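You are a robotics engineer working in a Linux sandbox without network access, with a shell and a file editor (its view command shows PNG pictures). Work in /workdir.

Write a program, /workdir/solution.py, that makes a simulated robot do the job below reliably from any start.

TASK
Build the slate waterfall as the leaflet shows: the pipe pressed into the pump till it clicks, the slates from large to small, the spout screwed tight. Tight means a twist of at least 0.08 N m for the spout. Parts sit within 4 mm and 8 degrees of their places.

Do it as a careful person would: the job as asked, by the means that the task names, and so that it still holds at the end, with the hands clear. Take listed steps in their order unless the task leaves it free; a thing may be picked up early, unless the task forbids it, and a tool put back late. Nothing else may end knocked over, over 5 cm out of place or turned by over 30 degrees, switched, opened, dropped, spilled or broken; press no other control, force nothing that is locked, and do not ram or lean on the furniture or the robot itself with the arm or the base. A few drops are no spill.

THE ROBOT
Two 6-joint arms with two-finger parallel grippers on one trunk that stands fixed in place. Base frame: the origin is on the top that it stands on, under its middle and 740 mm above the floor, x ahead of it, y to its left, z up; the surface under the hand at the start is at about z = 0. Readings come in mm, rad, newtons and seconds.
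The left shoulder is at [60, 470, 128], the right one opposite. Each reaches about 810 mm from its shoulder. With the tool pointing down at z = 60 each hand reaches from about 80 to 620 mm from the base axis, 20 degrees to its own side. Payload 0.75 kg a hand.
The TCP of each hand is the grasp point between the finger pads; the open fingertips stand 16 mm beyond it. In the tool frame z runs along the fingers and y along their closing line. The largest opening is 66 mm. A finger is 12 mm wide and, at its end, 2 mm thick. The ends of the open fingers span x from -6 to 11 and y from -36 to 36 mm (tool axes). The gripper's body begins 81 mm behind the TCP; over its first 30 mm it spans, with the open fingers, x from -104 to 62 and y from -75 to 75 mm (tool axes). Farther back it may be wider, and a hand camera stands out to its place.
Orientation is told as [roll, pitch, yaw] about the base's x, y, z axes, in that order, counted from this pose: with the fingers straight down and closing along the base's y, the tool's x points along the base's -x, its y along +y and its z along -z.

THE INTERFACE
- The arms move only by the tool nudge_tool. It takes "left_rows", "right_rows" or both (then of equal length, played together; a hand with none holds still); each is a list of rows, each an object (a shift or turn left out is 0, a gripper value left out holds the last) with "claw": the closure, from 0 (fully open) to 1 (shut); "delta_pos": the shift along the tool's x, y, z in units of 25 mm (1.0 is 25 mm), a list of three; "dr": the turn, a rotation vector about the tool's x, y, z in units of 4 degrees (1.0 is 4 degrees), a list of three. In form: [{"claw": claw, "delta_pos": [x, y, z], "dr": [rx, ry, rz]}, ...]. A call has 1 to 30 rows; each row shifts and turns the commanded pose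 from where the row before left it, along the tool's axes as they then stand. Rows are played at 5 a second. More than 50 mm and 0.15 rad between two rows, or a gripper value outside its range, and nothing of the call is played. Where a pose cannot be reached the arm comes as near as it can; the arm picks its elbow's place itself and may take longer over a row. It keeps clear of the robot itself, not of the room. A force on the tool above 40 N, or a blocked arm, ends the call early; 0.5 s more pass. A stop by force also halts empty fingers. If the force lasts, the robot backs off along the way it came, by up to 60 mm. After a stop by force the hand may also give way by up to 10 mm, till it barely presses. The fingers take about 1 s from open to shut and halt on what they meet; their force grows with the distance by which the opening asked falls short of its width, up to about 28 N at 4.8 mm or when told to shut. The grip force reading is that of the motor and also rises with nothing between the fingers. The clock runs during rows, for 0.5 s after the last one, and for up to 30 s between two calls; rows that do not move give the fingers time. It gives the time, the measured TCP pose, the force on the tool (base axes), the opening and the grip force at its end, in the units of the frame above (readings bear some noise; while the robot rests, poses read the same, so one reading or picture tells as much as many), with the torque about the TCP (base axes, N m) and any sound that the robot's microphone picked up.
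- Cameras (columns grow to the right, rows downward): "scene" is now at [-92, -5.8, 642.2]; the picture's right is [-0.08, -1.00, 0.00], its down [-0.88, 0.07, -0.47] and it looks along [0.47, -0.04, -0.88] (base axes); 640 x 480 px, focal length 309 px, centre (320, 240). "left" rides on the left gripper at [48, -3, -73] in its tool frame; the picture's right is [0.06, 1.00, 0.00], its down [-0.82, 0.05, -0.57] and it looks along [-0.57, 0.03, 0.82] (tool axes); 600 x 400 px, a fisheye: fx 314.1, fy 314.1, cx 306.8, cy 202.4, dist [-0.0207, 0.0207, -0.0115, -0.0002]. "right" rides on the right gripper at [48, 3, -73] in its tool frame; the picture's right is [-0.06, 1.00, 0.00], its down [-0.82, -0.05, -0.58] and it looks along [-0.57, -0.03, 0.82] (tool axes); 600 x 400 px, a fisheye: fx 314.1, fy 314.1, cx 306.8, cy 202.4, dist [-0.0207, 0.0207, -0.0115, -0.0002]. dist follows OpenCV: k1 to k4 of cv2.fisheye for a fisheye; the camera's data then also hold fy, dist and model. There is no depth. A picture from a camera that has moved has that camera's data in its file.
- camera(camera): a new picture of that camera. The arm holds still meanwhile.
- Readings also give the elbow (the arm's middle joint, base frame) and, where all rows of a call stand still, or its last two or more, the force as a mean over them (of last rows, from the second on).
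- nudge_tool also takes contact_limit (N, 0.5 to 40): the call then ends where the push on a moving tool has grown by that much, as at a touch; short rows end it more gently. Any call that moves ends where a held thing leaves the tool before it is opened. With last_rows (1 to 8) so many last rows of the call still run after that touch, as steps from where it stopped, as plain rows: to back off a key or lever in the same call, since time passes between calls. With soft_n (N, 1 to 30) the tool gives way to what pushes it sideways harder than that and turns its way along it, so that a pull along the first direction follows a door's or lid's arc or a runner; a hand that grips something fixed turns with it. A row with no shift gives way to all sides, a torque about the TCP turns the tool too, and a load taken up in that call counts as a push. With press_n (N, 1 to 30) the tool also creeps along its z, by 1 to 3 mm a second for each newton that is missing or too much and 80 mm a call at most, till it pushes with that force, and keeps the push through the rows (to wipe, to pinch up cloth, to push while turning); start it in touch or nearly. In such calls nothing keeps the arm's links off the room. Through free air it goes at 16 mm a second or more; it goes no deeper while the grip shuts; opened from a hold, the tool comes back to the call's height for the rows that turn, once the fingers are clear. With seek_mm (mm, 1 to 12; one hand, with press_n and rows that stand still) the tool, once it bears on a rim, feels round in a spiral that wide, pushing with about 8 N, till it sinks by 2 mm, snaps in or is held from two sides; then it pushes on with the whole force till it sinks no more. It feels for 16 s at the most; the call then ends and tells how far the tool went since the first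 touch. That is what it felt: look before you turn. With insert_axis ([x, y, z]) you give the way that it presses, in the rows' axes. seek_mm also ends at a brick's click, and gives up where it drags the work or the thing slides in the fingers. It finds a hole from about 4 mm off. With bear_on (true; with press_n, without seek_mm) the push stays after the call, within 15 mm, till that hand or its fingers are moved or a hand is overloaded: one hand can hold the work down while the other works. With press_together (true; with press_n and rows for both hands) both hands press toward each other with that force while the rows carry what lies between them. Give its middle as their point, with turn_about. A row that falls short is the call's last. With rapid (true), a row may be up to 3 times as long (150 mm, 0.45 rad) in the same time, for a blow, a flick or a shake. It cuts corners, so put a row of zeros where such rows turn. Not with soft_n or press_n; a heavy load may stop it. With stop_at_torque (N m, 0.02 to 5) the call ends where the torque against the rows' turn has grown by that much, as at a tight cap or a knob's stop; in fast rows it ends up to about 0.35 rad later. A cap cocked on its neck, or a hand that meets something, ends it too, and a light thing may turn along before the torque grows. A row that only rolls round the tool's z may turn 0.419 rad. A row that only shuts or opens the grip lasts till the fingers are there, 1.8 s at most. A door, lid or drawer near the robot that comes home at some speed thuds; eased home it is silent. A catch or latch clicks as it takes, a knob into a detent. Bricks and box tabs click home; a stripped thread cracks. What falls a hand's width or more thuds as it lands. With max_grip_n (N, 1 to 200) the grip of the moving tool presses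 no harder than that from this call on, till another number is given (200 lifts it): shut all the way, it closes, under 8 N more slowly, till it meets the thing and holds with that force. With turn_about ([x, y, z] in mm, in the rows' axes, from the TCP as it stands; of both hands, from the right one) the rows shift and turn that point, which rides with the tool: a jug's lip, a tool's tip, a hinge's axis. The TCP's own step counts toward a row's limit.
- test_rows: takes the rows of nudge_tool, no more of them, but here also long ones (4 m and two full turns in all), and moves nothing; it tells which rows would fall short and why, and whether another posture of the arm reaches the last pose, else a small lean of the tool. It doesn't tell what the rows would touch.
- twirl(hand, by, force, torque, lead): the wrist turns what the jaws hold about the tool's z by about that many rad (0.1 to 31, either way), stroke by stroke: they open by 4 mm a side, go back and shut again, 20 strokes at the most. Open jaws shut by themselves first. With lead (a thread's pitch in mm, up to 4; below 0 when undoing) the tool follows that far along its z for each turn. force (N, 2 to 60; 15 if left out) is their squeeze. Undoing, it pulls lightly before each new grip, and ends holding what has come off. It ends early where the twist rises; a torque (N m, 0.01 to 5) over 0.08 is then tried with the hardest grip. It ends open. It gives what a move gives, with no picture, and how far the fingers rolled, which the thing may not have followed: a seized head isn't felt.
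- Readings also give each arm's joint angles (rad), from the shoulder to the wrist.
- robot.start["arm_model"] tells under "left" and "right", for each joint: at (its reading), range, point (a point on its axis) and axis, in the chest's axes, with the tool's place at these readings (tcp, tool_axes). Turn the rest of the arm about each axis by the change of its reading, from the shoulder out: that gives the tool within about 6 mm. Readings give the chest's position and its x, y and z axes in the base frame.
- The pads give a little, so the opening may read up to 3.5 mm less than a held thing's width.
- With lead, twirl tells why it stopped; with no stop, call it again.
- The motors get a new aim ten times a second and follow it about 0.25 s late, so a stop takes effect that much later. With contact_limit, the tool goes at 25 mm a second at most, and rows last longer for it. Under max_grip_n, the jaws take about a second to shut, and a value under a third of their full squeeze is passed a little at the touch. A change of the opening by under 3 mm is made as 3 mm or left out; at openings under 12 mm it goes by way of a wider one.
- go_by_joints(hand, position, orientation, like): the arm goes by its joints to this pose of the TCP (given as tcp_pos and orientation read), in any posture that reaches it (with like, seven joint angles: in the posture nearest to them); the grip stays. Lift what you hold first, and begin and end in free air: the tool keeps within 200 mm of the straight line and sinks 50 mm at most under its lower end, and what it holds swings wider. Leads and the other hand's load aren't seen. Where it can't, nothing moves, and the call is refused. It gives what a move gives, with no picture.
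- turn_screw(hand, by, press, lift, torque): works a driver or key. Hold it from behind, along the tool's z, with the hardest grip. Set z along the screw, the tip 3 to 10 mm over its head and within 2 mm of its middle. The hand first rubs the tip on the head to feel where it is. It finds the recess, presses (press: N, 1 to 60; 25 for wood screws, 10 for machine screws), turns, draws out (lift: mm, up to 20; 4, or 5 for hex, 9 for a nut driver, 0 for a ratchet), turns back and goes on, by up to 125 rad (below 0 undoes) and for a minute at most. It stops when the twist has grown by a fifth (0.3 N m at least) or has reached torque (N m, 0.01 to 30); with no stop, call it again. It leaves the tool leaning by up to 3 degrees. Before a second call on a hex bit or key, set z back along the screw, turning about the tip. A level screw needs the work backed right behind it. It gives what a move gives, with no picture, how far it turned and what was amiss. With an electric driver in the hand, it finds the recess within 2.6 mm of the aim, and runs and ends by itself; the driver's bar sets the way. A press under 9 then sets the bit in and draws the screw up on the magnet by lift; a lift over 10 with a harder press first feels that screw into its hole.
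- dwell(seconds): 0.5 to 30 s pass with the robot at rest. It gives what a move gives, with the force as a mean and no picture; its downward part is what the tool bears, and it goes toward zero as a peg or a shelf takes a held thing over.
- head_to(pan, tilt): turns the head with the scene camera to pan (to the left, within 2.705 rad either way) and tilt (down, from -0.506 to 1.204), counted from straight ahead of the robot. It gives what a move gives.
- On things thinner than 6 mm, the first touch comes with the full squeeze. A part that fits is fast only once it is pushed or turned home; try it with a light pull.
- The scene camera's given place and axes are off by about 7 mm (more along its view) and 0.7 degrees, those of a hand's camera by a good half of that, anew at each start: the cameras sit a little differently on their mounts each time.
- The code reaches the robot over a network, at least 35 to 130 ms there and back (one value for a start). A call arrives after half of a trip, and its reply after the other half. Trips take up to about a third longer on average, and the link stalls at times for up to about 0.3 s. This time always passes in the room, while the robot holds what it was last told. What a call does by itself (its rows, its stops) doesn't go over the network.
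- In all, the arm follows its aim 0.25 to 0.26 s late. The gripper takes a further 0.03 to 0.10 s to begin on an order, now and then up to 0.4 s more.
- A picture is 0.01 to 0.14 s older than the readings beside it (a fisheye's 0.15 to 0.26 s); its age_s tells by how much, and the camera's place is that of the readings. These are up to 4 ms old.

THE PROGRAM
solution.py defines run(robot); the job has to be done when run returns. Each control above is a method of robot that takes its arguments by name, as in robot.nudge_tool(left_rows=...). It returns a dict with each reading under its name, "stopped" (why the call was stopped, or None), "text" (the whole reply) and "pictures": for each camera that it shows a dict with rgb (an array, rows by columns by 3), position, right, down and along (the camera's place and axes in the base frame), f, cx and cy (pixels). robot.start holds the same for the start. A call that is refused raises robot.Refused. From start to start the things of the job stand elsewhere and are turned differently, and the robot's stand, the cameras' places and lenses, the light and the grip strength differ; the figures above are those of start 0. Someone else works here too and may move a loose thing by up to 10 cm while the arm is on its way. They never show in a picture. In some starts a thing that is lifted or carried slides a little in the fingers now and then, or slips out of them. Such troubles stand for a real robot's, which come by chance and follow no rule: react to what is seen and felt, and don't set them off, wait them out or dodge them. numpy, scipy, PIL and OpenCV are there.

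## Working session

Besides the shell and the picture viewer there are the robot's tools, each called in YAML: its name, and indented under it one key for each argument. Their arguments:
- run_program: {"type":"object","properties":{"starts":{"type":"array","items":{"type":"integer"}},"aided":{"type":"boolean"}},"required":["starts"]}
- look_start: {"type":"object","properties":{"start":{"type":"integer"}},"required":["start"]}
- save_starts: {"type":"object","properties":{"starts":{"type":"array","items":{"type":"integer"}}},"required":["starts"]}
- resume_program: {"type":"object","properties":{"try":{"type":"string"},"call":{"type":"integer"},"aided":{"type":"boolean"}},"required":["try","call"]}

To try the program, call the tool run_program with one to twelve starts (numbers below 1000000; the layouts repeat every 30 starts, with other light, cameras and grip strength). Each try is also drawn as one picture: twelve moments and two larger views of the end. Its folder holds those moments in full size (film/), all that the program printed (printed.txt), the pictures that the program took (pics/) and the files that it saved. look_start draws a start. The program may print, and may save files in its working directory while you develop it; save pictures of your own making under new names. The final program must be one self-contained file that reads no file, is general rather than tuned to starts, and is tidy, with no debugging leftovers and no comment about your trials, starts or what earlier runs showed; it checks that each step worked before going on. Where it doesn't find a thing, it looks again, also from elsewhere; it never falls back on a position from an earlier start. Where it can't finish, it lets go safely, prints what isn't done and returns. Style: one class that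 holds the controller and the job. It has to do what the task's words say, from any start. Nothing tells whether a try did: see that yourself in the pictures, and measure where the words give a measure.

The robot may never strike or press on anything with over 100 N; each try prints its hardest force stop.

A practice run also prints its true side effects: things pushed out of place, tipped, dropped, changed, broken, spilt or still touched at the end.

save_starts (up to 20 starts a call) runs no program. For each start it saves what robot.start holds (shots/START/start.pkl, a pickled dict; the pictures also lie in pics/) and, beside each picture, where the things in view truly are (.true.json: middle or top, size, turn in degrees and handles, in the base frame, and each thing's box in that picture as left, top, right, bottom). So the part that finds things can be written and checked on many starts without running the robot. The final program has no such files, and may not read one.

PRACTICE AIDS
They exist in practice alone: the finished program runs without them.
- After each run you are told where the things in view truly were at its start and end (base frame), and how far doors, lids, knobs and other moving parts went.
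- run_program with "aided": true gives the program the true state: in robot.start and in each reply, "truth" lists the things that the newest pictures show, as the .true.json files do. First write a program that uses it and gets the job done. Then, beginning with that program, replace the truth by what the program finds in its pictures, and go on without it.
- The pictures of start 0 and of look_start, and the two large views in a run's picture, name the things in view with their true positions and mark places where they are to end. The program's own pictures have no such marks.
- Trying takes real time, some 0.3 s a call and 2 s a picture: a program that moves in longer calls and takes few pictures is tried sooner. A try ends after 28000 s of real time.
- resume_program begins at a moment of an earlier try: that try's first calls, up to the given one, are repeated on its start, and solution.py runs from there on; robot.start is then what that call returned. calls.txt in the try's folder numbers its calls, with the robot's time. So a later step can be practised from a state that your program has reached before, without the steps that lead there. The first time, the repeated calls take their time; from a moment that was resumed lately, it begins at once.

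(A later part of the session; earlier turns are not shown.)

```bash
cd /workdir && sed -n 330,830p src/g_job.py
```

```text
        pose = search(view, shape, thing.pose, reach, (0,) if shape.round else np.radians(np.arange(-turns, turns + 1, 4)))
        result = fit([view], shape, pose, slide_spread(shape), screens=self.screens(thing))
        score = rate(view, thing.kind, result, likeness(beside_table(view), shape))
        if score > 0.5:
            thing.pose, thing.score = result.pose, 1 + score
        return score > 0.5

    # ------------------------------------------------------------ calibration and the work in progress

    def sight_basin(self, view, pose, reach):
        """The best fit of the basin near this pose, in a view whose own pose is in doubt."""
        shape, results = SHAPES["basin"], []
        for share in (-0.045, -0.015, 0.015, 0.045):
            start = shifted(pose, share * (pose[:3, 3] - view.pose[:3, 3]))
            start = search(view, shape, start, reach, np.radians(np.arange(-6, 7, 2)), True)
            results.append(fit([view], shape, start, [30, 30, 15, 0.05, 0.05, 0.1], (6, 4, 3, 2, 2), self.screens(self.basin)))
        return max(results, key=lambda result: result.support)

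    def repose(self, view):
        """Gives a hand's view the pose that follows from the calibration as it now stands."""
        arm = self.arms[view.hand]
        view.pose = make_pose(*true_tool(view.hand, view.q, arm.calibration)) @ true_mount(arm.mount, arm.calibration)

    def calibrate(self, hand):
        """Finds the errors of an arm's joints and of its camera's mount from views of the basin, once."""
        arm = self.arms[hand]
        if arm.sightings:
            return
        site, views, sightings = make_site(self.basin.pose, 1.5 if self.sighted_by else 15), [], []
        arm.calibration[:] = 0
        for option in CALIBRATION_VIEWS:
            view = self.look(hand, apply(upright(*site.place), 30 * UP), [option]) if len(views) < 9 else None
            result = view and self.sight_basin(view, upright(*site.place), 30 if len(views) > 1 else 60)
            if result and result.support > 0.62 and result.seen > 0.4:
                views.append(view)
                sightings.append(make_sighting(result.matches[0], site))
                adjust(sightings, arm.calibration)
        for index, view in enumerate(views):
            self.repose(view)
            result = fit([view], SHAPES["basin"], upright(*site.place), [5, 5, 5, 0.02, 0.02, 0.02], (4, 3, 2, 2), self.screens(self.basin))
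            if result.support > 0.62:
                sightings[index] = make_sighting(result.matches[0], site)
        while len(sightings) >= 6:
            errors = adjust(sightings, arm.calibration)
            if max(errors) < 0.7:
                arm.sightings = sightings
                if self.sighted_by is None:
                    self.move_work(upright(*site.place))
                return
            del sightings[np.argmax(errors)]
        arm.calibration[:] = 0
        self.basin.lost = True
        raise RuntimeError(f"the {hand} hand's views of the basin don't agree")

    def move_work(self, pose):
        """Gives the basin a new pose, and all that is built in it."""
        change = pose @ inverse(self.basin.pose)
        for thing in self.built:
            thing.pose = change @ thing.pose

    def part(self, kind):
        return next((thing for thing in self.built if thing.kind == kind), None)

    def inspect(self, hand):
        """Two views of the work from different sides. They update the basin, the calibration and the pipe."""
        self.calibrate(hand)
        arm, shape, pipe = self.arms[hand], SHAPES["basin"], self.part("pipe")
        point, distance = (apply(self.basin.pose, 130 * UP), 215) if pipe else (apply(self.basin.pose, 35 * UP), 210)
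        views = []
        for side in (1, -1):
            view = self.look_aslant(hand, point, distance, side)
            if view is None:
                raise RuntimeError(f"the {hand} hand can't get a view of the basin")
            views.append(view)
        pose = search(views[0], shape, self.basin.pose, 12, np.radians([-2, -1, 0, 1, 2]))
        self.move_work(fit(views, shape, pose, slide_spread(shape), screens=self.screens(self.basin)).pose)
        site = make_site(self.basin.pose)
        results = [fit([view], shape, self.basin.pose, [2, 2, 2, 0.01, 0.01, 0.01], screens=self.screens(self.basin))
                   for view in views]
        if min(result.support for result in results) < 0.55:
            raise RuntimeError("the basin isn't where it was")
        arm.sightings += [make_sighting(result.matches[0], site) for result in results]
        adjust(arm.sightings, arm.calibration)
        self.move_work(upright(*site.place))
        for view in views:
            self.repose(view)
        self.sighted_by = hand
        for thing in self.built[1:]:
            if thing is self.built[-1] or thing.kind in ("pipe", "deck") or thing.kind == "pump" and not pipe:
                self.measure(views, thing)
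        return views

    def measure(self, views, thing):
        """Fits a built part; its support tells whether it was found."""
        shape = SHAPES[thing.kind]
        spread = [3, 3, 3, 0.02, 0.02, 0 if shape.round else 0.08]
        result = fit(views, shape, thing.pose, spread, (6, 4, 3, 2, 2), self.screens(thing))
        thing.support = result.support
        if result.support > 0.45:
            thing.pose = result.pose

    # ------------------------------------------------------------ choosing a grip

    def access(self, hand, kind, pose, grip, top, boxes):
        """The cost of coming straight down from height `top` to a part at `pose`; infinite if that can't be done."""
        tool = pose @ grip.pose
        path = [self.joints_for(hand, shifted(tool, rise * UP)) for rise in np.linspace(-3, top - pose[2, 3], 4)]
        if any(q is None for q in path):
            return math.inf
        path = np.array(path)
        gap = self.clearance(hand, path, boxes, hand_balls(grip.opening)).min()
        above = self.clearance(hand, path[-1], boxes, balls_of(kind, inverse(grip.pose)))[0]
        if gap < 2 or above < 12:
            return math.inf
        strain = max(0, 0.9 - path[:, 2].min()) * 3 + max(0, 0.55 - path[:, 4].min()) * 4 + abs(path[0, 5]) * 0.15
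        return 8 / gap + strain + abs(path[0, 3]) * 0.3

    def best_pick(self, hand, thing, grip):
        """The cheapest (cost, stance) for taking a loose thing with this grip."""
        boxes, options = self.obstacles(without=[thing]), []
        for pose in stances(thing.kind, thing.pose):
            cost = self.access(hand, thing.kind, pose, grip, TRAVEL_HEIGHT, boxes)
            options.append((cost + self.crowding(thing, pose, grip), pose))
        return min(options, key=lambda option: option[0])

    def crowding(self, thing, pose, grip):
        """A cost for things of any kind that show where the fingers would come down."""
        view = getattr(thing, "view", None)
        if view is None or HOLDS[thing.kind].tip > 60 or thing.kind == "deck":
            return 0.0
        if not hasattr(view, "clutter"):
            view.clutter = clutter(view)
        spots = np.array([(x, side * (grip.opening / 2 + y), 10) for x in (-8, 2, 12) for y in (0, 6, 12) for side in (1, -1)])
        return 10 * sample(view.clutter, pixels(view, apply(pose @ grip.pose, spots) * (1, 1, 0) + 5 * UP)).mean()

    def best_place(self, hand, step, grip):
        """The cheapest (cost, stance) for setting a part in its place with this grip."""
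        if step.kind == "spout" and grip.lean != 0:
            return math.inf, None
        below = [thing for thing in self.built if thing.kind not in ("basin", "pipe", "cup")]
        boxes = self.obstacles(without=below + ([self.part("pipe")] if step.kind == "spout" else []))
        return min(((self.access(hand, step.kind, pose, grip, self.hover_height(step), boxes), pose)
                    for pose in stances(step.kind, self.goal(step))), key=lambda option: option[0])

    @staticmethod
    def hover_height(step):
        return max(step.entry + 28, TRAVEL_HEIGHT + 20 * (step.kind == "cup"))

    def goal(self, step):
        """Where a part is to end: over the middle of its guide, and turned with the basin."""
        base = self.part("deck").pose if step.guide == "deck" else self.basin.pose
        goal = upright(*base[:2, 3], 0, yaw_of(base)) @ step.place
        if step.guide == "pump":
            pump = self.part("pump").pose
            goal = upright(*apply(pump, 34 * UP)[:2], goal[2, 3], yaw_of(pump))
        return self.on_pipe(goal) if step.guide == "pipe" else goal

    def on_pipe(self, pose):
        """The pose, shifted sideways onto the pipe's axis."""
        pipe = self.part("pipe").pose
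        along = np.clip((pose[2, 3] + 5 - pipe[2, 3]) / pipe[2, 2], 0, 158)
        return make_pose(np.r_[apply(pipe, along * UP)[:2], pose[2, 3]], pose[:3, :3])

    @staticmethod
    def grips(kind):
        hold = HOLDS[kind]
        return [make_grip(kind, heading, lean) for heading in hold.widths for lean in hold.leans]

    def cheapest(self, kind, pick, place):
        """The best hand and grip, given what the pick and the placing cost with each; None if none will do."""
        best = None
        for hand in HANDS:
            for grip in self.grips(kind):
                bias = abs(grip.lean - HOLDS[kind].leans[0]) / 40 + 0.3 * (hand != self.sighted_by)
                pick_cost, start = pick(hand, grip)
                if pick_cost + bias < (best.cost if best else math.inf):
                    place_cost, end = place(hand, grip)
                    if pick_cost + place_cost + bias < (best.cost if best else math.inf):
                        best = Record(cost=pick_cost + place_cost + bias, hand=hand, grip=grip, start=start, end=end)
        return best

    def plan_direct(self, thing, step):
        return self.cheapest(thing.kind, lambda hand, grip: self.best_pick(hand, thing, grip),
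                             lambda hand, grip: self.best_place(hand, step, grip))

    def plan_relay(self, thing, step):
        """A move to a free spot on the table from which the thing can be taken to its place."""
        shape, boxes = SHAPES[thing.kind], self.obstacles(without=[thing])
        radius = math.hypot(*shape.size[:2]) / 2
        spots = table_grid(25, [(75, -325), (450, 326)])
        room = gaps(spots + 12 * UP, radius, boxes + [make_box(self.basin.pose, SHAPES["basin"].size)])
        reach = np.max([norm(spots[:, :2] - SHOULDER[hand][:2]) for hand in HANDS], axis=0)
        merit = np.where(room > 20, np.minimum(room, 70) - 0.3 * reach, -math.inf)
        best = None
        for _ in range(6):
            spot = spots[merit.argmax()]
            if merit.max() == -math.inf:
                break
            merit[norm(spots - spot) < 70] = -math.inf
            for yaw in (0,) if shape.round else np.radians([0, 45, 90, 135]):
                there = Record(kind=thing.kind, pose=upright(*spot, yaw))
                first = self.cheapest(thing.kind, lambda hand, grip: self.best_pick(hand, thing, grip),
                                      lambda hand, grip: self.best_pick(hand, there, grip))
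                second = first and self.plan_direct(there, step)
                if second and (best is None or first.cost + second.cost < best.cost):
                    best, best.cost = first, first.cost + second.cost
            if best and best.cost < 6:
                break
        return best

    # ------------------------------------------------------------ handling

    def pick(self, thing, plan):
        hand, grip, shape = plan.hand, plan.grip, SHAPES[thing.kind]
        arm, stance = self.arms[hand], inverse(thing.pose) @ plan.start
        if not self.travel(hand, self.joints_for(hand, shifted(plan.start @ grip.pose, (TRAVEL_HEIGHT - plan.start[2, 3]) * UP))):
            raise RuntimeError(f"the {hand} arm finds no way to the {thing.kind}")
        self.slide(hand, shifted(plan.start @ grip.pose, 52 * UP))
        self.begin_steering(hand)
        view = self.picture(hand)
        spread = [3, 3, 1.5, 0, 0, 0 if shape.round else 0.05]
        result = fit([thing.view, view], shape, thing.pose, spread, (6, 4, 3, 2, 2), self.screens(thing))
        if result.matches[1].agree.sum() < 0.35 * len(result.matches[1].agree):
            raise RuntimeError(f"the {thing.kind} isn't where it was")
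        thing.pose = result.pose
        start = thing.pose @ stance
        self.set_opening(hand, grip.opening)
        for rise in (40, 30, 22, 15, 9, 4, 0):
            miss = self.steer(hand, shifted(start @ grip.pose, rise * UP), (2.5, 0, 11))
            if miss[2] > 4 and arm.force[2] > 7:
                raise RuntimeError(f"the fingers met something on their way to the {thing.kind}")
        self.set_opening(hand, 0, max_grip_n=HOLDS[thing.kind].squeeze)
        self.note(self.robot.dwell(seconds=0.7))
        if not grip.width - 7 < arm.opening < grip.width + 4:
            raise RuntimeError(f"the fingers didn't get the {thing.kind}")
        held = inverse(self.tool(hand)) @ start
        held[1, 3] = 0
        arm.held = Record(kind=thing.kind, pose=held, width=arm.opening, grip=grip, support=0.7)
        self.forget(thing)
        self.slide(hand, shifted(self.tool(hand), (TRAVEL_HEIGHT - start[2, 3]) * UP))
        self.check_hold(hand)

    def check_hold(self, hand):
        """Sees that the part is still in the fingers, and how it lies there: it may have slid, or swung between them."""
        arm = self.arms[hand]
        held, shape = arm.held, SHAPES.get(f"held {arm.held.kind}", SHAPES[arm.held.kind])
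        if arm.opening < held.width - 5:
            raise RuntimeError(f"the {held.kind} has slipped out of the fingers")
        view = self.picture(hand)
        view.pose = true_mount(arm.mount, arm.calibration)
        spread = [2, 2, 2, 0.05, 0.05, 0 if shape.round else 0.05]
        best = fit([view], shape, held.pose, spread, (10, 7, 5, 3, 2, 2))
        for slip in SLIPS if best.support < held.support - 0.12 else ():
            result = fit([view], shape, slip @ held.pose, spread, (10, 7, 5, 3, 2, 2))
            if result.support > best.support + 0.04 and result.seen > 0.6 * best.seen:
                best = result
        if best.support > 0.4:
            held.pose, held.support = best.pose, best.support
        return view

    def held_pose(self, hand):
        return self.tool(hand) @ self.arms[hand].held.pose

    def check_guide(self, hand, view, guide):
        """Corrects the pose of what the held part is to go on or into, if enough of it shows past that part."""
        shape = SHAPES[guide.kind]
        self.repose(view)
        screens = self.screens(guide) + boxes_of(Record(kind=self.arms[hand].held.kind, pose=self.held_pose(hand)))
        result = fit([view], shape, guide.pose, [1, 1, 0.5, 0, 0, 0 if shape.round else 0.01], (6, 4, 3, 2, 2), screens)
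        if len(result.matches[0].agree) > 25 and result.support > 0.55:
            guide.pose = result.pose

    def steer_held(self, hand, pose):
        held = self.arms[hand].held
        return self.steer(hand, pose @ inverse(held.pose), held.pose[:3, 3])

    def lower(self, hand, course, heights):
        """Lowers the held part through these heights along `course`, which gives its pose at each.
        Tells whether it has come to bear on something."""
        arm, least = self.arms[hand], math.inf
        for height in heights:
            least = min(least + 0.5, arm.force[2])
            if self.steer_held(hand, course(height))[2] > 2.5 and arm.force[2] > least + 5:
                return True
        return False

    def centre(self, hand, pose):
        """Corrects the held part's place in free air, till it is right."""
        for _ in range(4):
            if norm(self.steer_held(hand, pose)[:2]) < 0.7:
                break

    def feel(self, hand, force):
        """Lets the held part, which bears on a rim, feel round for its opening and go in. Returns the reply's text."""
        arm = self.arms[hand]
        reply = self.note(self.robot.nudge_tool(**{f"{hand}_rows": [{}] * 3}, press_n=force, seek_mm=3,
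                                                insert_axis=(self.tool(hand)[:3, :3].T @ -UP).tolist()))
        arm.aim = arm.q + lead(hand, arm.q)
        self.rezero(hand)
        return reply["text"]

    def let_go(self, hand, top):
        """Opens the fingers a little and draws the hand straight up, till it is as if the part stood at `top`."""
        arm = self.arms[hand]
        thing = Record(kind=arm.held.kind, pose=self.held_pose(hand), score=2.0, support=0.0)
        self.set_opening(hand, arm.held.width + 16)
        arm.held = None
        self.slide(hand, shifted(self.tool(hand), (top - thing.pose[2, 3]) * UP))
        return thing

    def carry(self, hand, pose):
        arm = self.arms[hand]
        if not self.travel(hand, self.joints_for(hand, pose @ inverse(arm.held.pose))):
            raise RuntimeError(f"the {hand} arm finds no way with the {arm.held.kind}")
        self.begin_steering(hand)
        return self.check_hold(hand)

    def put_down(self, hand, pose):
        """Sets the held part on the table, where it becomes a loose thing."""
        def course(height):
            return shifted(pose, height * UP)

        self.carry(hand, course(TRAVEL_HEIGHT))
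        self.slide(hand, course(30) @ inverse(self.arms[hand].held.pose))
        self.lower(hand, course, [20, 12, 6, 2, -1, -4])
        thing = self.let_go(hand, TRAVEL_HEIGHT)
        thing.pose = upright(*thing.pose[:2, 3], 0, yaw_of(thing.pose))
        self.hints.append(thing)
        self.sort_hints()

    def insert(self, hand, step, goal, offset):
        """Takes the held part from just over its guide down to its seat. Tells whether it got there."""
        def course(height):
            pose = shifted(goal, (height - goal[2, 3]) * UP)
            return shifted(self.on_pipe(pose) if step.guide == "pipe" else pose, offset)

        seat = goal[2, 3]
        self.lower(hand, course, step.entry + np.array([20, 14, 9, 5]))
        self.centre(hand, course(step.entry + 2.5))
        caught = self.lower(hand, course, step.entry - np.array([0.5, 3, 5.5]))
        self.check_hold(hand)
        if step.kind == "pipe":
            self.feel(hand, 28)
        elif step.entry - seat > 8:
            if caught or tilt_of(self.held_pose(hand)) > 0.05:
                return False
            self.lower(hand, course, np.r_[np.arange(step.entry - 9, seat + 3, -5), seat + 1, seat - 2, seat - 5])
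        else:
            self.lower(hand, course, [] if caught else [seat - 2, seat - 5])
        self.check_hold(hand)
        pose = self.held_pose(hand)
        if step.kind == "deck" and (pose[2, 3] > seat + 2.5 or tilt_of(pose) > 0.03):
            self.feel(hand, 5)
            self.check_hold(hand)
            pose = self.held_pose(hand)
        return pose[2, 3] < seat + 2.5 and tilt_of(pose) < 0.06 or step.kind == "spout"

    def place(self, hand, step):
        arm, top = self.arms[hand], self.hover_height(step)
        goal = self.best_place(hand, step, arm.held.grip)[1]
        view = self.carry(hand, shifted(goal, (top - goal[2, 3]) * UP))
        for offset in ENTRY_OFFSETS:
            if self.held_pose(hand)[2, 3] > step.entry + 45 or offset is not ENTRY_OFFSETS[0]:
                self.slide(hand, shifted(goal, (step.entry + 30 - goal[2, 3]) * UP) @ inverse(arm.held.pose))
                view = self.check_hold(hand)
            self.check_guide(hand, view, self.part(step.guide))
            goal = min(stances(step.kind, self.goal(step)), key=lambda pose: abs(wrap(yaw_of(pose) - yaw_of(goal))))
            if self.insert(hand, step, goal, offset):
                break
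            self.slide(hand, shifted(self.tool(hand), (step.entry + 25 - self.held_pose(hand)[2, 3]) * UP))
            self.begin_steering(hand)
        else:
            raise RuntimeError(f"the {step.kind} doesn't go into its place")
        if step.kind == "spout":
            self.note(self.robot.twirl(hand=hand, by=31, force=15, torque=0.12, lead=1.5))
            arm.aim = arm.q + lead(hand, arm.q)
        self.built.append(self.let_go(hand, top))
        self.sort_hints()

    def recover(self):
        """Brings the hands straight up into free air. A part that has left the fingers is looked for below them."""
        for hand, arm in self.arms.items():
            if arm.held and arm.opening < arm.held.width - 5:
                spot = (self.tool(hand) @ arm.held.pose)[:2, 3]
                self.hints.append(Record(kind=arm.held.kind, pose=upright(*spot), score=3.0))
                self.sort_hints()
                arm.held = None
            if not arm.parked:
                if arm.held is None:
                    self.set_opening(hand, arm.opening + 12)
                for _ in range(8):
                    if self.clearance(hand, arm.q, self.obstacles()[len(FIXTURES):], self.balls(hand), CLUTTER_HEIGHT)[0] < 12:
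                        self.slide(hand, shifted(self.tool(hand), 30 * UP))
                self.rezero(hand)

    def fetch(self, step):
        """Takes the step's part in a hand that can place it, by way of a spot on the table if need be."""
        for _ in range(5):
            thing = self.find(step.kind)
            plan = self.plan_direct(thing, step)
            direct = plan is not None and plan.cost < 7
            if not direct:
                relay = self.plan_relay(thing, step)
                direct = plan is not None and (relay is None or plan.cost < relay.cost + 2)
                plan = plan if direct else relay
            if plan is None:
                raise RuntimeError(f"no hand can take the {step.kind} to its place")
            if direct and self.sighted_by != plan.hand:
                self.inspect(plan.hand)
            if thing.view.hand != plan.hand and not self.confirm(plan.hand, thing):
                continue
            plan.start = self.best_pick(plan.hand, thing, plan.grip)[1]
            self.pick(thing, plan)
            if direct:
                return plan.hand
            self.put_down(plan.hand, plan.end)
        raise RuntimeError(f"the {step.kind} can't be brought to a hand")

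    def fault(self, step, thing):
        """What is amiss with a part that has just been set in its place, or None."""
        if thing.support < 0.45:
            return f"the {step.kind} isn't seen in its place"
        miss = min((inverse(goal) @ thing.pose for goal in stances(step.kind, self.goal(step))),
                   key=lambda pose: abs(yaw_of(pose)))
        if norm(miss[:2, 3]) > 3.5 or miss[2, 3] > 3 or abs(yaw_of(miss)) > 0.09 and not SHAPES[step.kind].round:
            return f"the {step.kind} sits off its place"
        return None

    def install(self, step):
        """Does one step of the leaflet and sees that it has worked; after trouble it tries again."""
        for attempt in range(6):
            try:
                hand = next((hand for hand in HANDS if self.arms[hand].held), None) or self.fetch(step)
                self.place(hand, step)
                self.inspect(hand)
                fault = self.fault(step, self.built[-1])
                if fault is None:
                    return
                raise SystemError(fault)
            except RuntimeError:
                if attempt == 5:
                    raise
                self.recover()

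    def build(self):
        self.survey()
        self.basin = next(thing for thing in self.loose if thing.kind == "basin")
        self.built.append(self.basin)
        self.forget(self.basin, ["basin"])
        self.inspect(self.nearer_hand(self.basin.pose[:3, 3]))
        for step in STEPS:
            self.install(step)
        for hand in HANDS:
            self.park(hand)


def run(robot):
    Builder(robot).build()
```

```bash
cd /workdir && cat src/c_parts.py src/b_edges.py
```

```text
# ---------------------------------------------------------------- the kit
# A part's frame has its origin under its middle and x along its length.

def level(outline, z):
    return np.c_[outline, np.broadcast_to(z, len(outline))]


def make_shape(size, colour, patch, edges, profile=(), middle=None, tint=None, matt=True, shade=(-2, 2), details=()):
    """`colour` is the part's redness and blueness beside the table's, and `shade` the range of its brightness.
    `patch` holds points of that colour; the fringe round the part holds points that lack it.
    `details` are edges that show only from close by."""
    outline = circle(size[0] + 16, count=12) if profile else loop(rectangle(size[0] + 14, size[1] + 14), 0)[::4, :2]
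    return Record(size=size, colours=np.float32(colour).reshape(-1, 2), shade=shade, patch=patch, edges=np.vstack(edges),
                  fringe=level(outline, patch[:, 2].mean()), profile=profile, round=bool(profile), matt=matt,
                  middle=size[2] if middle is None else middle, tint=None if tint is None else np.array(tint),
                  details=details)


def frame_points(length, width, z):
    return loop(rectangle(length, width), z)[::3, :3]


def make_slate(length, width, colour):
    patch = level(np.vstack([oval(length * share, width * share)[::6] for share in (0.5, 0.8)]), 10)
    return make_shape((length, width, 10), colour, patch,
                      [loop(oval(length - 1.5, width - 1), 9.5, rough=0.8), hole(circle(13.6), 9.3)], shade=(-1.1, 0.6))


def make_pipe(lowest, foot):
    """The pipe as it shows above the height `lowest`."""
    joints = np.linspace(lowest, 146, 5)
    return make_shape((12, 12, 158), (0.23, -0.53), level(np.zeros((12, 2)), np.linspace(65, 150, 12)),
                      [loop(circle(7), 157.7, rough=0.4), *foot], middle=150, matt=False,
                      profile=[(6, low, 6, high) for low, high in zip(joints, joints[1:])] + [(4, 149, 4, 157)])


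def make_leaflet():
    """Its origin is the middle of the sheet's foot; the sheet leans back toward x."""
    edges = loop(rectangle(303, 426) + (151.5, 0), 0, rough=2.5)
    edges[:, :12] = (edges[:, :12].reshape(-1, 4, 3) @ LEAFLET_TILT.T * [[1], [1], [1], [0]]).reshape(-1, 12)
    patch, fringe = ((frame_points(303 + extra, 426 + extra, 0) + (151.5, 0, 0)) @ LEAFLET_TILT.T for extra in (-14, 40))
    shape = make_shape((100, 100, 263), (-0.18, 0.23), patch, [edges], middle=0, shade=(0.25, 2))
    shape.fringe = fringe
    return shape


LEAFLET_TILT = turn(1, math.radians(-60))
LEAFLET_CORNERS = np.array([(x, y, z) for x, z in ((8, 15), (152, 263), (152, 0)) for y in (-215, 215)])
SLATES = ("largest slate", "large slate", "middle slate", "small slate", "smallest slate")
SLATE_COLOURS = ((-0.26, 0.32), (-0.14, 0.34), (-0.28, 0.22), (-0.2, 0.26), (-0.24, 0.32))
CUP_HOLES = ((78, 46), (-78, -46))
DECK_DOTS = [(x, y) for x in range(-90, 91, 20) for y in range(-60, 61, 20)
             if norm(np.array([(0, 0), *CUP_HOLES]) - (x, y)).min() > 25]
SHAPES = {
    "leaflet": make_leaflet(),
    "basin": make_shape((220, 160, 56), (-0.7, 0.28), frame_points(205, 145, 50),
                        [box_edges(220, 160, 56), hole(rectangle(210, 150), 56)], tint=(-1, 0.6, 0.4)),
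    "pump": make_shape((40, 32, 34), (-0.18, 0.23), frame_points(30, 22, 34),
                       [box_edges(40, 32, 34), hole(circle(12), 34)], shade=(-1.6, 0.3)),
    "jacket": make_shape((58, 50, 26), (-0.76, 0.6), frame_points(50, 42, 26),
                         [box_edges(58, 50, 26), hole(rectangle(42, 34), 26)]),
    "pipe": make_pipe(30, []),
    "held pipe": make_pipe(1, [loop(circle(11.5), 0, -1)]),
    "stand": make_shape((44, 44, 30), (-0.16, 0.14), frame_points(32, 32, 30), [box_edges(44, 44, 30)], matt=False),
    "deck": make_shape((208, 148, 21), (-0.16, 0.14), np.vstack([frame_points(90, 70, 6), frame_points(192, 132, 6)]),
                       [loop(rectangle(208, 148), 6), loop(circle(27.2), 21.2), hole(circle(13.3), 21.4),
                        *(hole(circle(35, centre), 6) for centre in CUP_HOLES)], middle=6, shade=(-0.4, 0.9),
                       details=[hole(circle(4, dot), 6)[::3] for dot in DECK_DOTS]),
    "cup": make_shape((38, 38, 66), (-0.58, -0.8), level(circle(14, count=12), 52),
                      [loop(circle(38), 38), loop(circle(38), 29.5, -1, rough=0.5), loop(circle(28), 0, -1, rough=1.0)],
                      [(14, 0, 17, 29), (19, 30, 19, 37)], middle=37, matt=False),
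    "spacer": make_shape((24, 24, 14), [(0.36, -0.22), (0.24, -0.45)], np.vstack([level(circle(19, count=8), z) for z in (8, 14)]),
                         [loop(circle(23.8), 14), hole(circle(14.4), 14), loop(circle(24), 0, -1, rough=0.7)],
                         [(12, 0, 12, 14)]),
    "spout": make_shape((25, 25, 29), (0.14, -0.55), level(circle(16, count=12), 13),
                        [loop(circle(14), 29), hole(circle(7.5), 29), loop(circle(25), 11.5, rough=0.4),
                         loop(circle(25), 0, -1, rough=0.7)], [(12.5, 0, 12.5, 11.5)], middle=20, matt=False),
    **{name: make_slate(124 - 18 * rank, 56 - 4 * rank, SLATE_COLOURS[rank]) for rank, name in enumerate(SLATES)},
}


KIT = {"basin": 1, "pump": 1, "jacket": 1, "pipe": 1, "deck": 1, "cup": 2, "spacer": 4, "spout": 1,
       **{name: 1 for name in SLATES}}


def make_step(kind, z, entry, guide, xy=(0, 0), yaw=0):
    """A part's place in the basin's frame, the height at which it meets its guide, and that guide."""
    return Record(kind=kind, place=upright(*xy, z, math.radians(yaw)), entry=entry, guide=guide)


PIPE_FOOT = 26
PIPE_TOP = PIPE_FOOT + 158
STEPS = [make_step("pump", 6, 12, "basin"), make_step("jacket", 12, 40, "pump"), make_step("pipe", PIPE_FOOT, 40, "pump"),
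         make_step("deck", 46, PIPE_TOP, "pipe"), *(make_step("cup", 23, 52, "deck", xy) for xy in CUP_HOLES),
         *(step for rank, yaw in enumerate((0, 60, 120, 20, 90)) for step in (
             make_step(SLATES[rank], 67 + 24 * rank, PIPE_TOP, "pipe", yaw=yaw),
             make_step("spacer" if rank < 4 else "spout", 77 + 24 * rank, PIPE_TOP, "pipe")))]


def make_hold(tip, depth, widths, squeeze=200, leans=(24, 30, 38, 18, 10, 0, -12, -24)):
    """How a part is gripped: the fingertips' height above its foot, how far up the pads its axis crosses
    them, its width for each heading of the hand (degrees from its length), the force, and the hand's leans."""
    return Record(tip=tip, depth=depth, widths=widths, squeeze=squeeze, leans=leans)


HOLDS = {"pump": make_hold(14, 9, {0: 32, 90: 40}), "jacket": make_hold(7, 9, {0: 50}, squeeze=9),
         "pipe": make_hold(31, 12, {0: 12}, leans=(41,)),
         "deck": make_hold(9, 6, {heading: 28 for heading in range(0, 180, 15)}, leans=(41,)),
         "cup": make_hold(31, 3.5, {0: 38}, squeeze=12), "spacer": make_hold(2.5, 6, {0: 24}),
         "spout": make_hold(3, 4.5, {0: 25}),
         **{name: make_hold(1.5, 4.5, {0: SHAPES[name].size[1]}) for name in SLATES}}


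def make_grip(kind, heading, lean):
    """One way to hold a part; its pose is the tool's in the part's frame."""
    hold, slant = HOLDS[kind], math.radians(lean)
    axes = tool_axes(math.radians(heading), slant)
    height = hold.tip + hold.depth * math.cos(slant) + max(5.5 * math.sin(slant), -3.5 * math.sin(slant))
    return Record(pose=make_pose(height * UP - axes @ (2.5, 0, 16 - hold.depth), axes), lean=lean,
                  width=hold.widths[heading], opening=min(hold.widths[heading] + 16, FULL_OPENING))


def stances(kind, pose):
    """The poses in which a part looks the same."""
    count = 24 if SHAPES[kind].round else 2
    return [pose @ upright(0, 0, 0, 2 * math.pi * k / count) for k in range(count)]
# ---------------------------------------------------------------- fitting the edges of a part to pictures
# A shape has a table of edge samples: point, tangent, the normals of the two faces that meet there,
# and how rough the edge is. Round parts also list the pieces of their profile (radius and height
# at both ends), whose flanks depend on the viewpoint.

def circle(diameter, centre=(0, 0), count=48):
    angles = np.arange(count) * 2 * math.pi / count
    return centre + diameter / 2 * np.c_[np.cos(angles), np.sin(angles)]


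def rectangle(length, width):
    return np.array([(1, -1), (1, 1), (-1, 1), (-1, -1)]) * (length / 2, width / 2)


def oval(length, width):
    unit = circle(2, count=64)
    return np.sign(unit) * np.abs(unit) ** (2 / 3) * (length / 2, width / 2)


def loop(outline, z, face=1, rough=0.0):
    """Samples along an outline that runs anticlockwise round solid matter, or clockwise round a hole.
    It bounds a top (`face` 1) or an underside (-1)."""
    ring = np.vstack([outline, outline[:1]])
    along = np.r_[0, np.cumsum(norm(np.diff(ring, axis=0)))]
    count = int(4 * math.sqrt(along[-1]))
    at = (np.arange(count) + 0.5) / count * along[-1]

    def point(s):
        return np.c_[np.interp(s, along, ring[:, 0]), np.interp(s, along, ring[:, 1]), np.full(count, z)]

    tangents = point(at + 0.3) - point(at - 0.3)
    tangents /= norm(tangents)[:, None]
    return np.c_[point(at), tangents, np.cross(tangents, UP), np.tile(np.r_[face * UP, rough], (count, 1))]


def hole(outline, z):
    return loop(outline[::-1], z)


def box_edges(length, width, height):
    outline = rectangle(length, width)
    corners = [[x, y, z, 0, 0, 1, np.sign(x), 0, 0, 0, np.sign(y), 0, 0]
               for x, y in outline for z in np.linspace(0, height, 10)[2:-1]]
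    return np.vstack([loop(outline, height), loop(outline, 0, -1, rough=1.0)[::2], corners])


def flanks(profile, eye):
    """Samples along the outline of a round part as it is seen from `eye` (in its own frame)."""
    rows = []
    heading, distance = math.atan2(eye[1], eye[0]), norm(eye[:2]) + 1e-6
    for r0, z0, r1, z1 in profile:
        slope = (r1 - r0) / (z1 - z0)
        cosine = (r0 + slope * (eye[2] - z0)) / distance
        for side in (-1, 1) if abs(cosine) < 0.7 and distance * (z1 - z0) > 3 * abs(eye[2] - z0) else ():
            angle = heading + side * math.acos(cosine)
            outward = np.array([math.cos(angle), math.sin(angle), 0])
            tangent = (outward * slope + UP) / math.hypot(slope, 1)
            for z in np.linspace(z0, z1, int(2 * math.sqrt(z1 - z0)) + 2)[1:-1]:
                rows.append(np.r_[outward * (r0 + slope * (z - z0)) + z * UP, tangent, outward, 0, 0, 0, 0])
    return np.array(rows).reshape(-1, 13)


def visible_edges(view, shape, pose):
    """The samples that face the camera, with their pixels and outward normals in the picture."""
    eye = apply(inverse(pose), view.pose[:3, 3])
    table = np.vstack([shape.edges, flanks(shape.profile, eye), *(shape.details if norm(eye) < 330 else ())])
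    sight = eye - table[:, :3]
    sight /= norm(sight)[:, None]
    toward = np.c_[(sight * table[:, 6:9]).sum(1), (sight * table[:, 9:12]).sum(1)]
    crease = (toward.min(1) > 0.05) & (table[:, 11] == 1)
    shown = crease | (toward.max(1) > 0.05) & (toward.min(1) < 0) | ~table[:, 9:12].any(1)
    table, crease = table[shown], crease[shown]
    uv, ahead, outward = pixels(view, apply(pose, table[:, :3] + 0.2 * np.stack([0 * table[:, :3], table[:, 3:6],
                                                                               table[:, 6:9]])))
    normals = (ahead - uv)[:, ::-1] * (1, -1) / (norm(ahead - uv)[:, None] + 1e-9)
    normals *= np.where(((outward - uv) * normals).sum(1) < 0, -1, 1)[:, None]
    return Record(points=table[:, :3], uv=uv, normals=normals, crease=crease,
                  outer=(table[:, :2] * table[:, 6:8]).sum(1) > 0,
                  slack=np.hypot(1, table[:, 12] * view.lens.fx / norm(eye - table[:, :3])))


def edge_field(view, sigma):
    """Direction (as a doubled angle) and distinctness (0 to 1) of the colour edges at one scale."""
    if sigma not in view.fields:
        image = blur(view.tones * np.float32([1, 0.8, 0.8]), sigma)
        du, dv = (cv2.Sobel(image, cv2.CV_32F, *order) / 8 for order in ((1, 0), (0, 1)))
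        uu, vv, uv = (du * du).sum(2), (dv * dv).sum(2), (du * dv).sum(2)
        view.fields[sigma] = np.dstack([uu - vv, 2 * uv]) / (uu + vv + (0.06 / (sigma + 0.7)) ** 2)[..., None]
    return view.fields[sigma] * view.free[..., None]


def search(view, shape, pose, reach, turns=(0.0,), swing=False):
    """The pose, slid by up to `reach` in its own plane and turned by one of `turns`, whose edges match best.
    With `swing` it is swung about the camera instead, as when the camera's aim is in doubt."""
    middle = apply(pose, shape.middle * UP)
    eye = make_pose(view.pose[:3, 3], facing(middle - view.pose[:3, 3]))
    distance = norm(middle - eye[:3, 3])

    def moved(x, y, angle):
        if swing:
            return eye @ make_pose(rotation=from_rotvec([x / distance, y / distance, angle])) @ inverse(eye) @ pose
        return pose @ upright(x, y, 0, angle)

    pixel = distance / view.lens.fx
    for stride, sigma, span in ((2 * pixel, 1.3, reach), (0.7 * pixel, 0.4, 3 * pixel)):
        steps = np.arange(-math.ceil(span / stride), math.ceil(span / stride) + 1) * stride
        grid = np.stack(np.meshgrid(steps, steps), -1).reshape(-1, 2)
        grid = grid[norm(grid) <= span + stride / 2]
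        field, best = edge_field(view, sigma), (-2.0, pose)
        for angle in turns:
            edges = visible_edges(view, shape, moved(0, 0, angle))
            slide = np.stack([pixels(view, apply(moved(*axis, angle), edges.points)) - edges.uv for axis in np.eye(2)])
            doubled = np.c_[edges.normals[:, 0] ** 2 - edges.normals[:, 1] ** 2, 2 * edges.normals.prod(1)]
            scores = (sample(field, edges.uv + np.tensordot(grid, slide, 1)) * doubled).sum((1, 2)) / (len(doubled) + 1)
            if scores.max() > best[0]:
                best = (scores.max(), moved(*grid[scores.argmax()], angle))
        pose = best[1]
        turns = np.array([-0.5, -0.25, 0, 0.25, 0.5]) * (turns[1] - turns[0]) if len(turns) > 1 else (0.0,)
    return pose


def match_edges(view, shape, pose, reach, screens):
    """Looks up to `reach` pixels across each sample for an edge. Brightness has to drop across a crease,
    and the shape's tint, if it has one, across its outline. `screens` are boxes that may hide samples."""
    edges = visible_edges(view, shape, pose)
    widest = reach + edges.slack.max(initial=1) - 1
    offsets = np.arange(-math.ceil(widest) - 1.5, widest + 2, 0.5)
    lines = edges.uv[:, None] + offsets[:, None] * edges.normals[:, None]
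    seen = sample(view.free, lines[:, np.abs(offsets) <= 2.5]).min(1) > 0.99
    seen &= ~screened(view.pose[:3, 3], apply(pose, edges.points), screens)
    along = edges.normals[:, None, ::-1] * (1, -1)
    colours = sum(sample(view.rgb, lines + side * along) for side in (-1, 0, 1)) / 3
    drop = (colours[:, :-2] - colours[:, 2:]) / (colours.mean((1, 2))[:, None, None] + 25)
    strength = np.where(edges.crease[:, None] & shape.matt, drop.mean(2), norm(drop) / 1.7)
    if shape.tint is not None:
        strength = np.where((edges.outer & ~edges.crease)[:, None], drop @ shape.tint, strength)
    strength = strength * (sample(view.free, lines[:, 1:-1]) > 0.99)
    before, middle, after, offsets = strength[:, :-2], strength[:, 1:-1], strength[:, 2:], offsets[2:-2]
    share = offsets / (reach + edges.slack[:, None] - 1)
    peaks = np.where((middle > before) & (middle >= after) & (np.abs(share) <= 1), np.maximum(middle, 0), 0)
    best = np.arange(len(peaks)), (np.sqrt(peaks) * np.exp(-0.7 * share ** 2)).argmax(1)
    offset = offsets[best[1]] + np.clip(0.25 * (after - before)[best] / ((2 * middle - before - after)[best] + 1e-9),
                                        -0.5, 0.5)
    return Record(view=view, points=edges.points[seen], uv=(edges.uv + offset[:, None] * edges.normals)[seen],
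                  normals=(edges.normals / edges.slack[:, None])[seen],
                  weight=np.clip((peaks[best] - 0.015) / 0.06, 0, 1)[seen], total=max(len(seen), 1))


def fit(views, shape, pose, spread, reaches=(3, 2, 2), screens=(), prior=None):
    """Moves a pose till the shape's edges lie on those in the views. `spread` tells how far it is expected
    to shift along, and to turn about, the shape's axes at its middle; zero fixes that freedom.
    The result's support is the share of the unhidden samples that found their edge."""
    prior = pose if prior is None else prior
    centre = upright(0, 0, shape.middle)
    free = np.flatnonzero(spread)
    spread = np.asarray(spread, float)[free]

    def moved(change):
        full = np.zeros(6)
        full[free] = change * spread
        return prior @ centre @ make_pose(full[:3], from_rotvec(full[3:])) @ inverse(centre)

    def misfit(change):
        there = moved(change)
        return np.concatenate([((pixels(m.view, apply(there, m.points)) - m.uv) * m.normals).sum(1) for m in matches])

    start = inverse(prior @ centre) @ pose @ centre
    change = np.r_[start[:3, 3], to_rotvec(start[:3, :3])][free] / spread
    for reach in reaches:
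        matches = [match_edges(view, shape, moved(change), reach, screens) for view in views]
        strength = np.concatenate([m.weight for m in matches])
        errors = misfit(change)
        slopes = np.stack([(misfit(change + 1e-3 * axis) - errors) * 1e3 for axis in np.eye(len(free))], 1)
        step = np.zeros(len(free))
        for width in np.linspace(reach, max(0.3 * reach, 0.8), 4):
            weights = strength / (1 + ((errors + slopes @ step) / width) ** 2) ** 2 / max(1.0, width) ** 2
            normal = slopes.T @ (slopes * weights[:, None]) + np.eye(len(free))
            step = -np.linalg.solve(normal, slopes.T @ (weights * errors) + change)
        change = change + step
    agree = np.minimum(strength * 2, 1) * (np.abs(misfit(change)) < 1.0)
    for match, part in zip(matches, np.split(agree, np.cumsum([len(m.weight) for m in matches])[:-1])):
        match.agree = part
    doubt = np.zeros(6)
    doubt[free] = np.sqrt(np.diag(np.linalg.inv(normal))) * spread
    return Record(pose=moved(change), support=agree.sum() / (len(agree) + 2), doubt=doubt, matches=matches,
                  seen=len(agree) / sum(m.total for m in matches))


def hide(view, corners, margin=3):
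    """Marks the convex body with these corners as hiding what lies behind it."""
    corners = np.asarray(corners, float)
    share = np.linspace(0, 1, 7)[:, None, None, None]
    points = apply(inverse(view.pose), (corners[:, None] * share + corners * (1 - share)).reshape(-1, 3))
    points = points[points[:, 2] > 0.15 * norm(points)]
    if len(points):
        outline = cv2.convexHull(np.int32(np.round(project(view.lens, points))))
        cv2.fillConvexPoly(view.free, outline, 0)
        cv2.polylines(view.free, [outline], True, 0, 2 * margin + 1)


def prism(outline, bottom, top):
    return np.vstack([np.c_[outline, np.full(len(outline), z)] for z in (bottom, top)])
```

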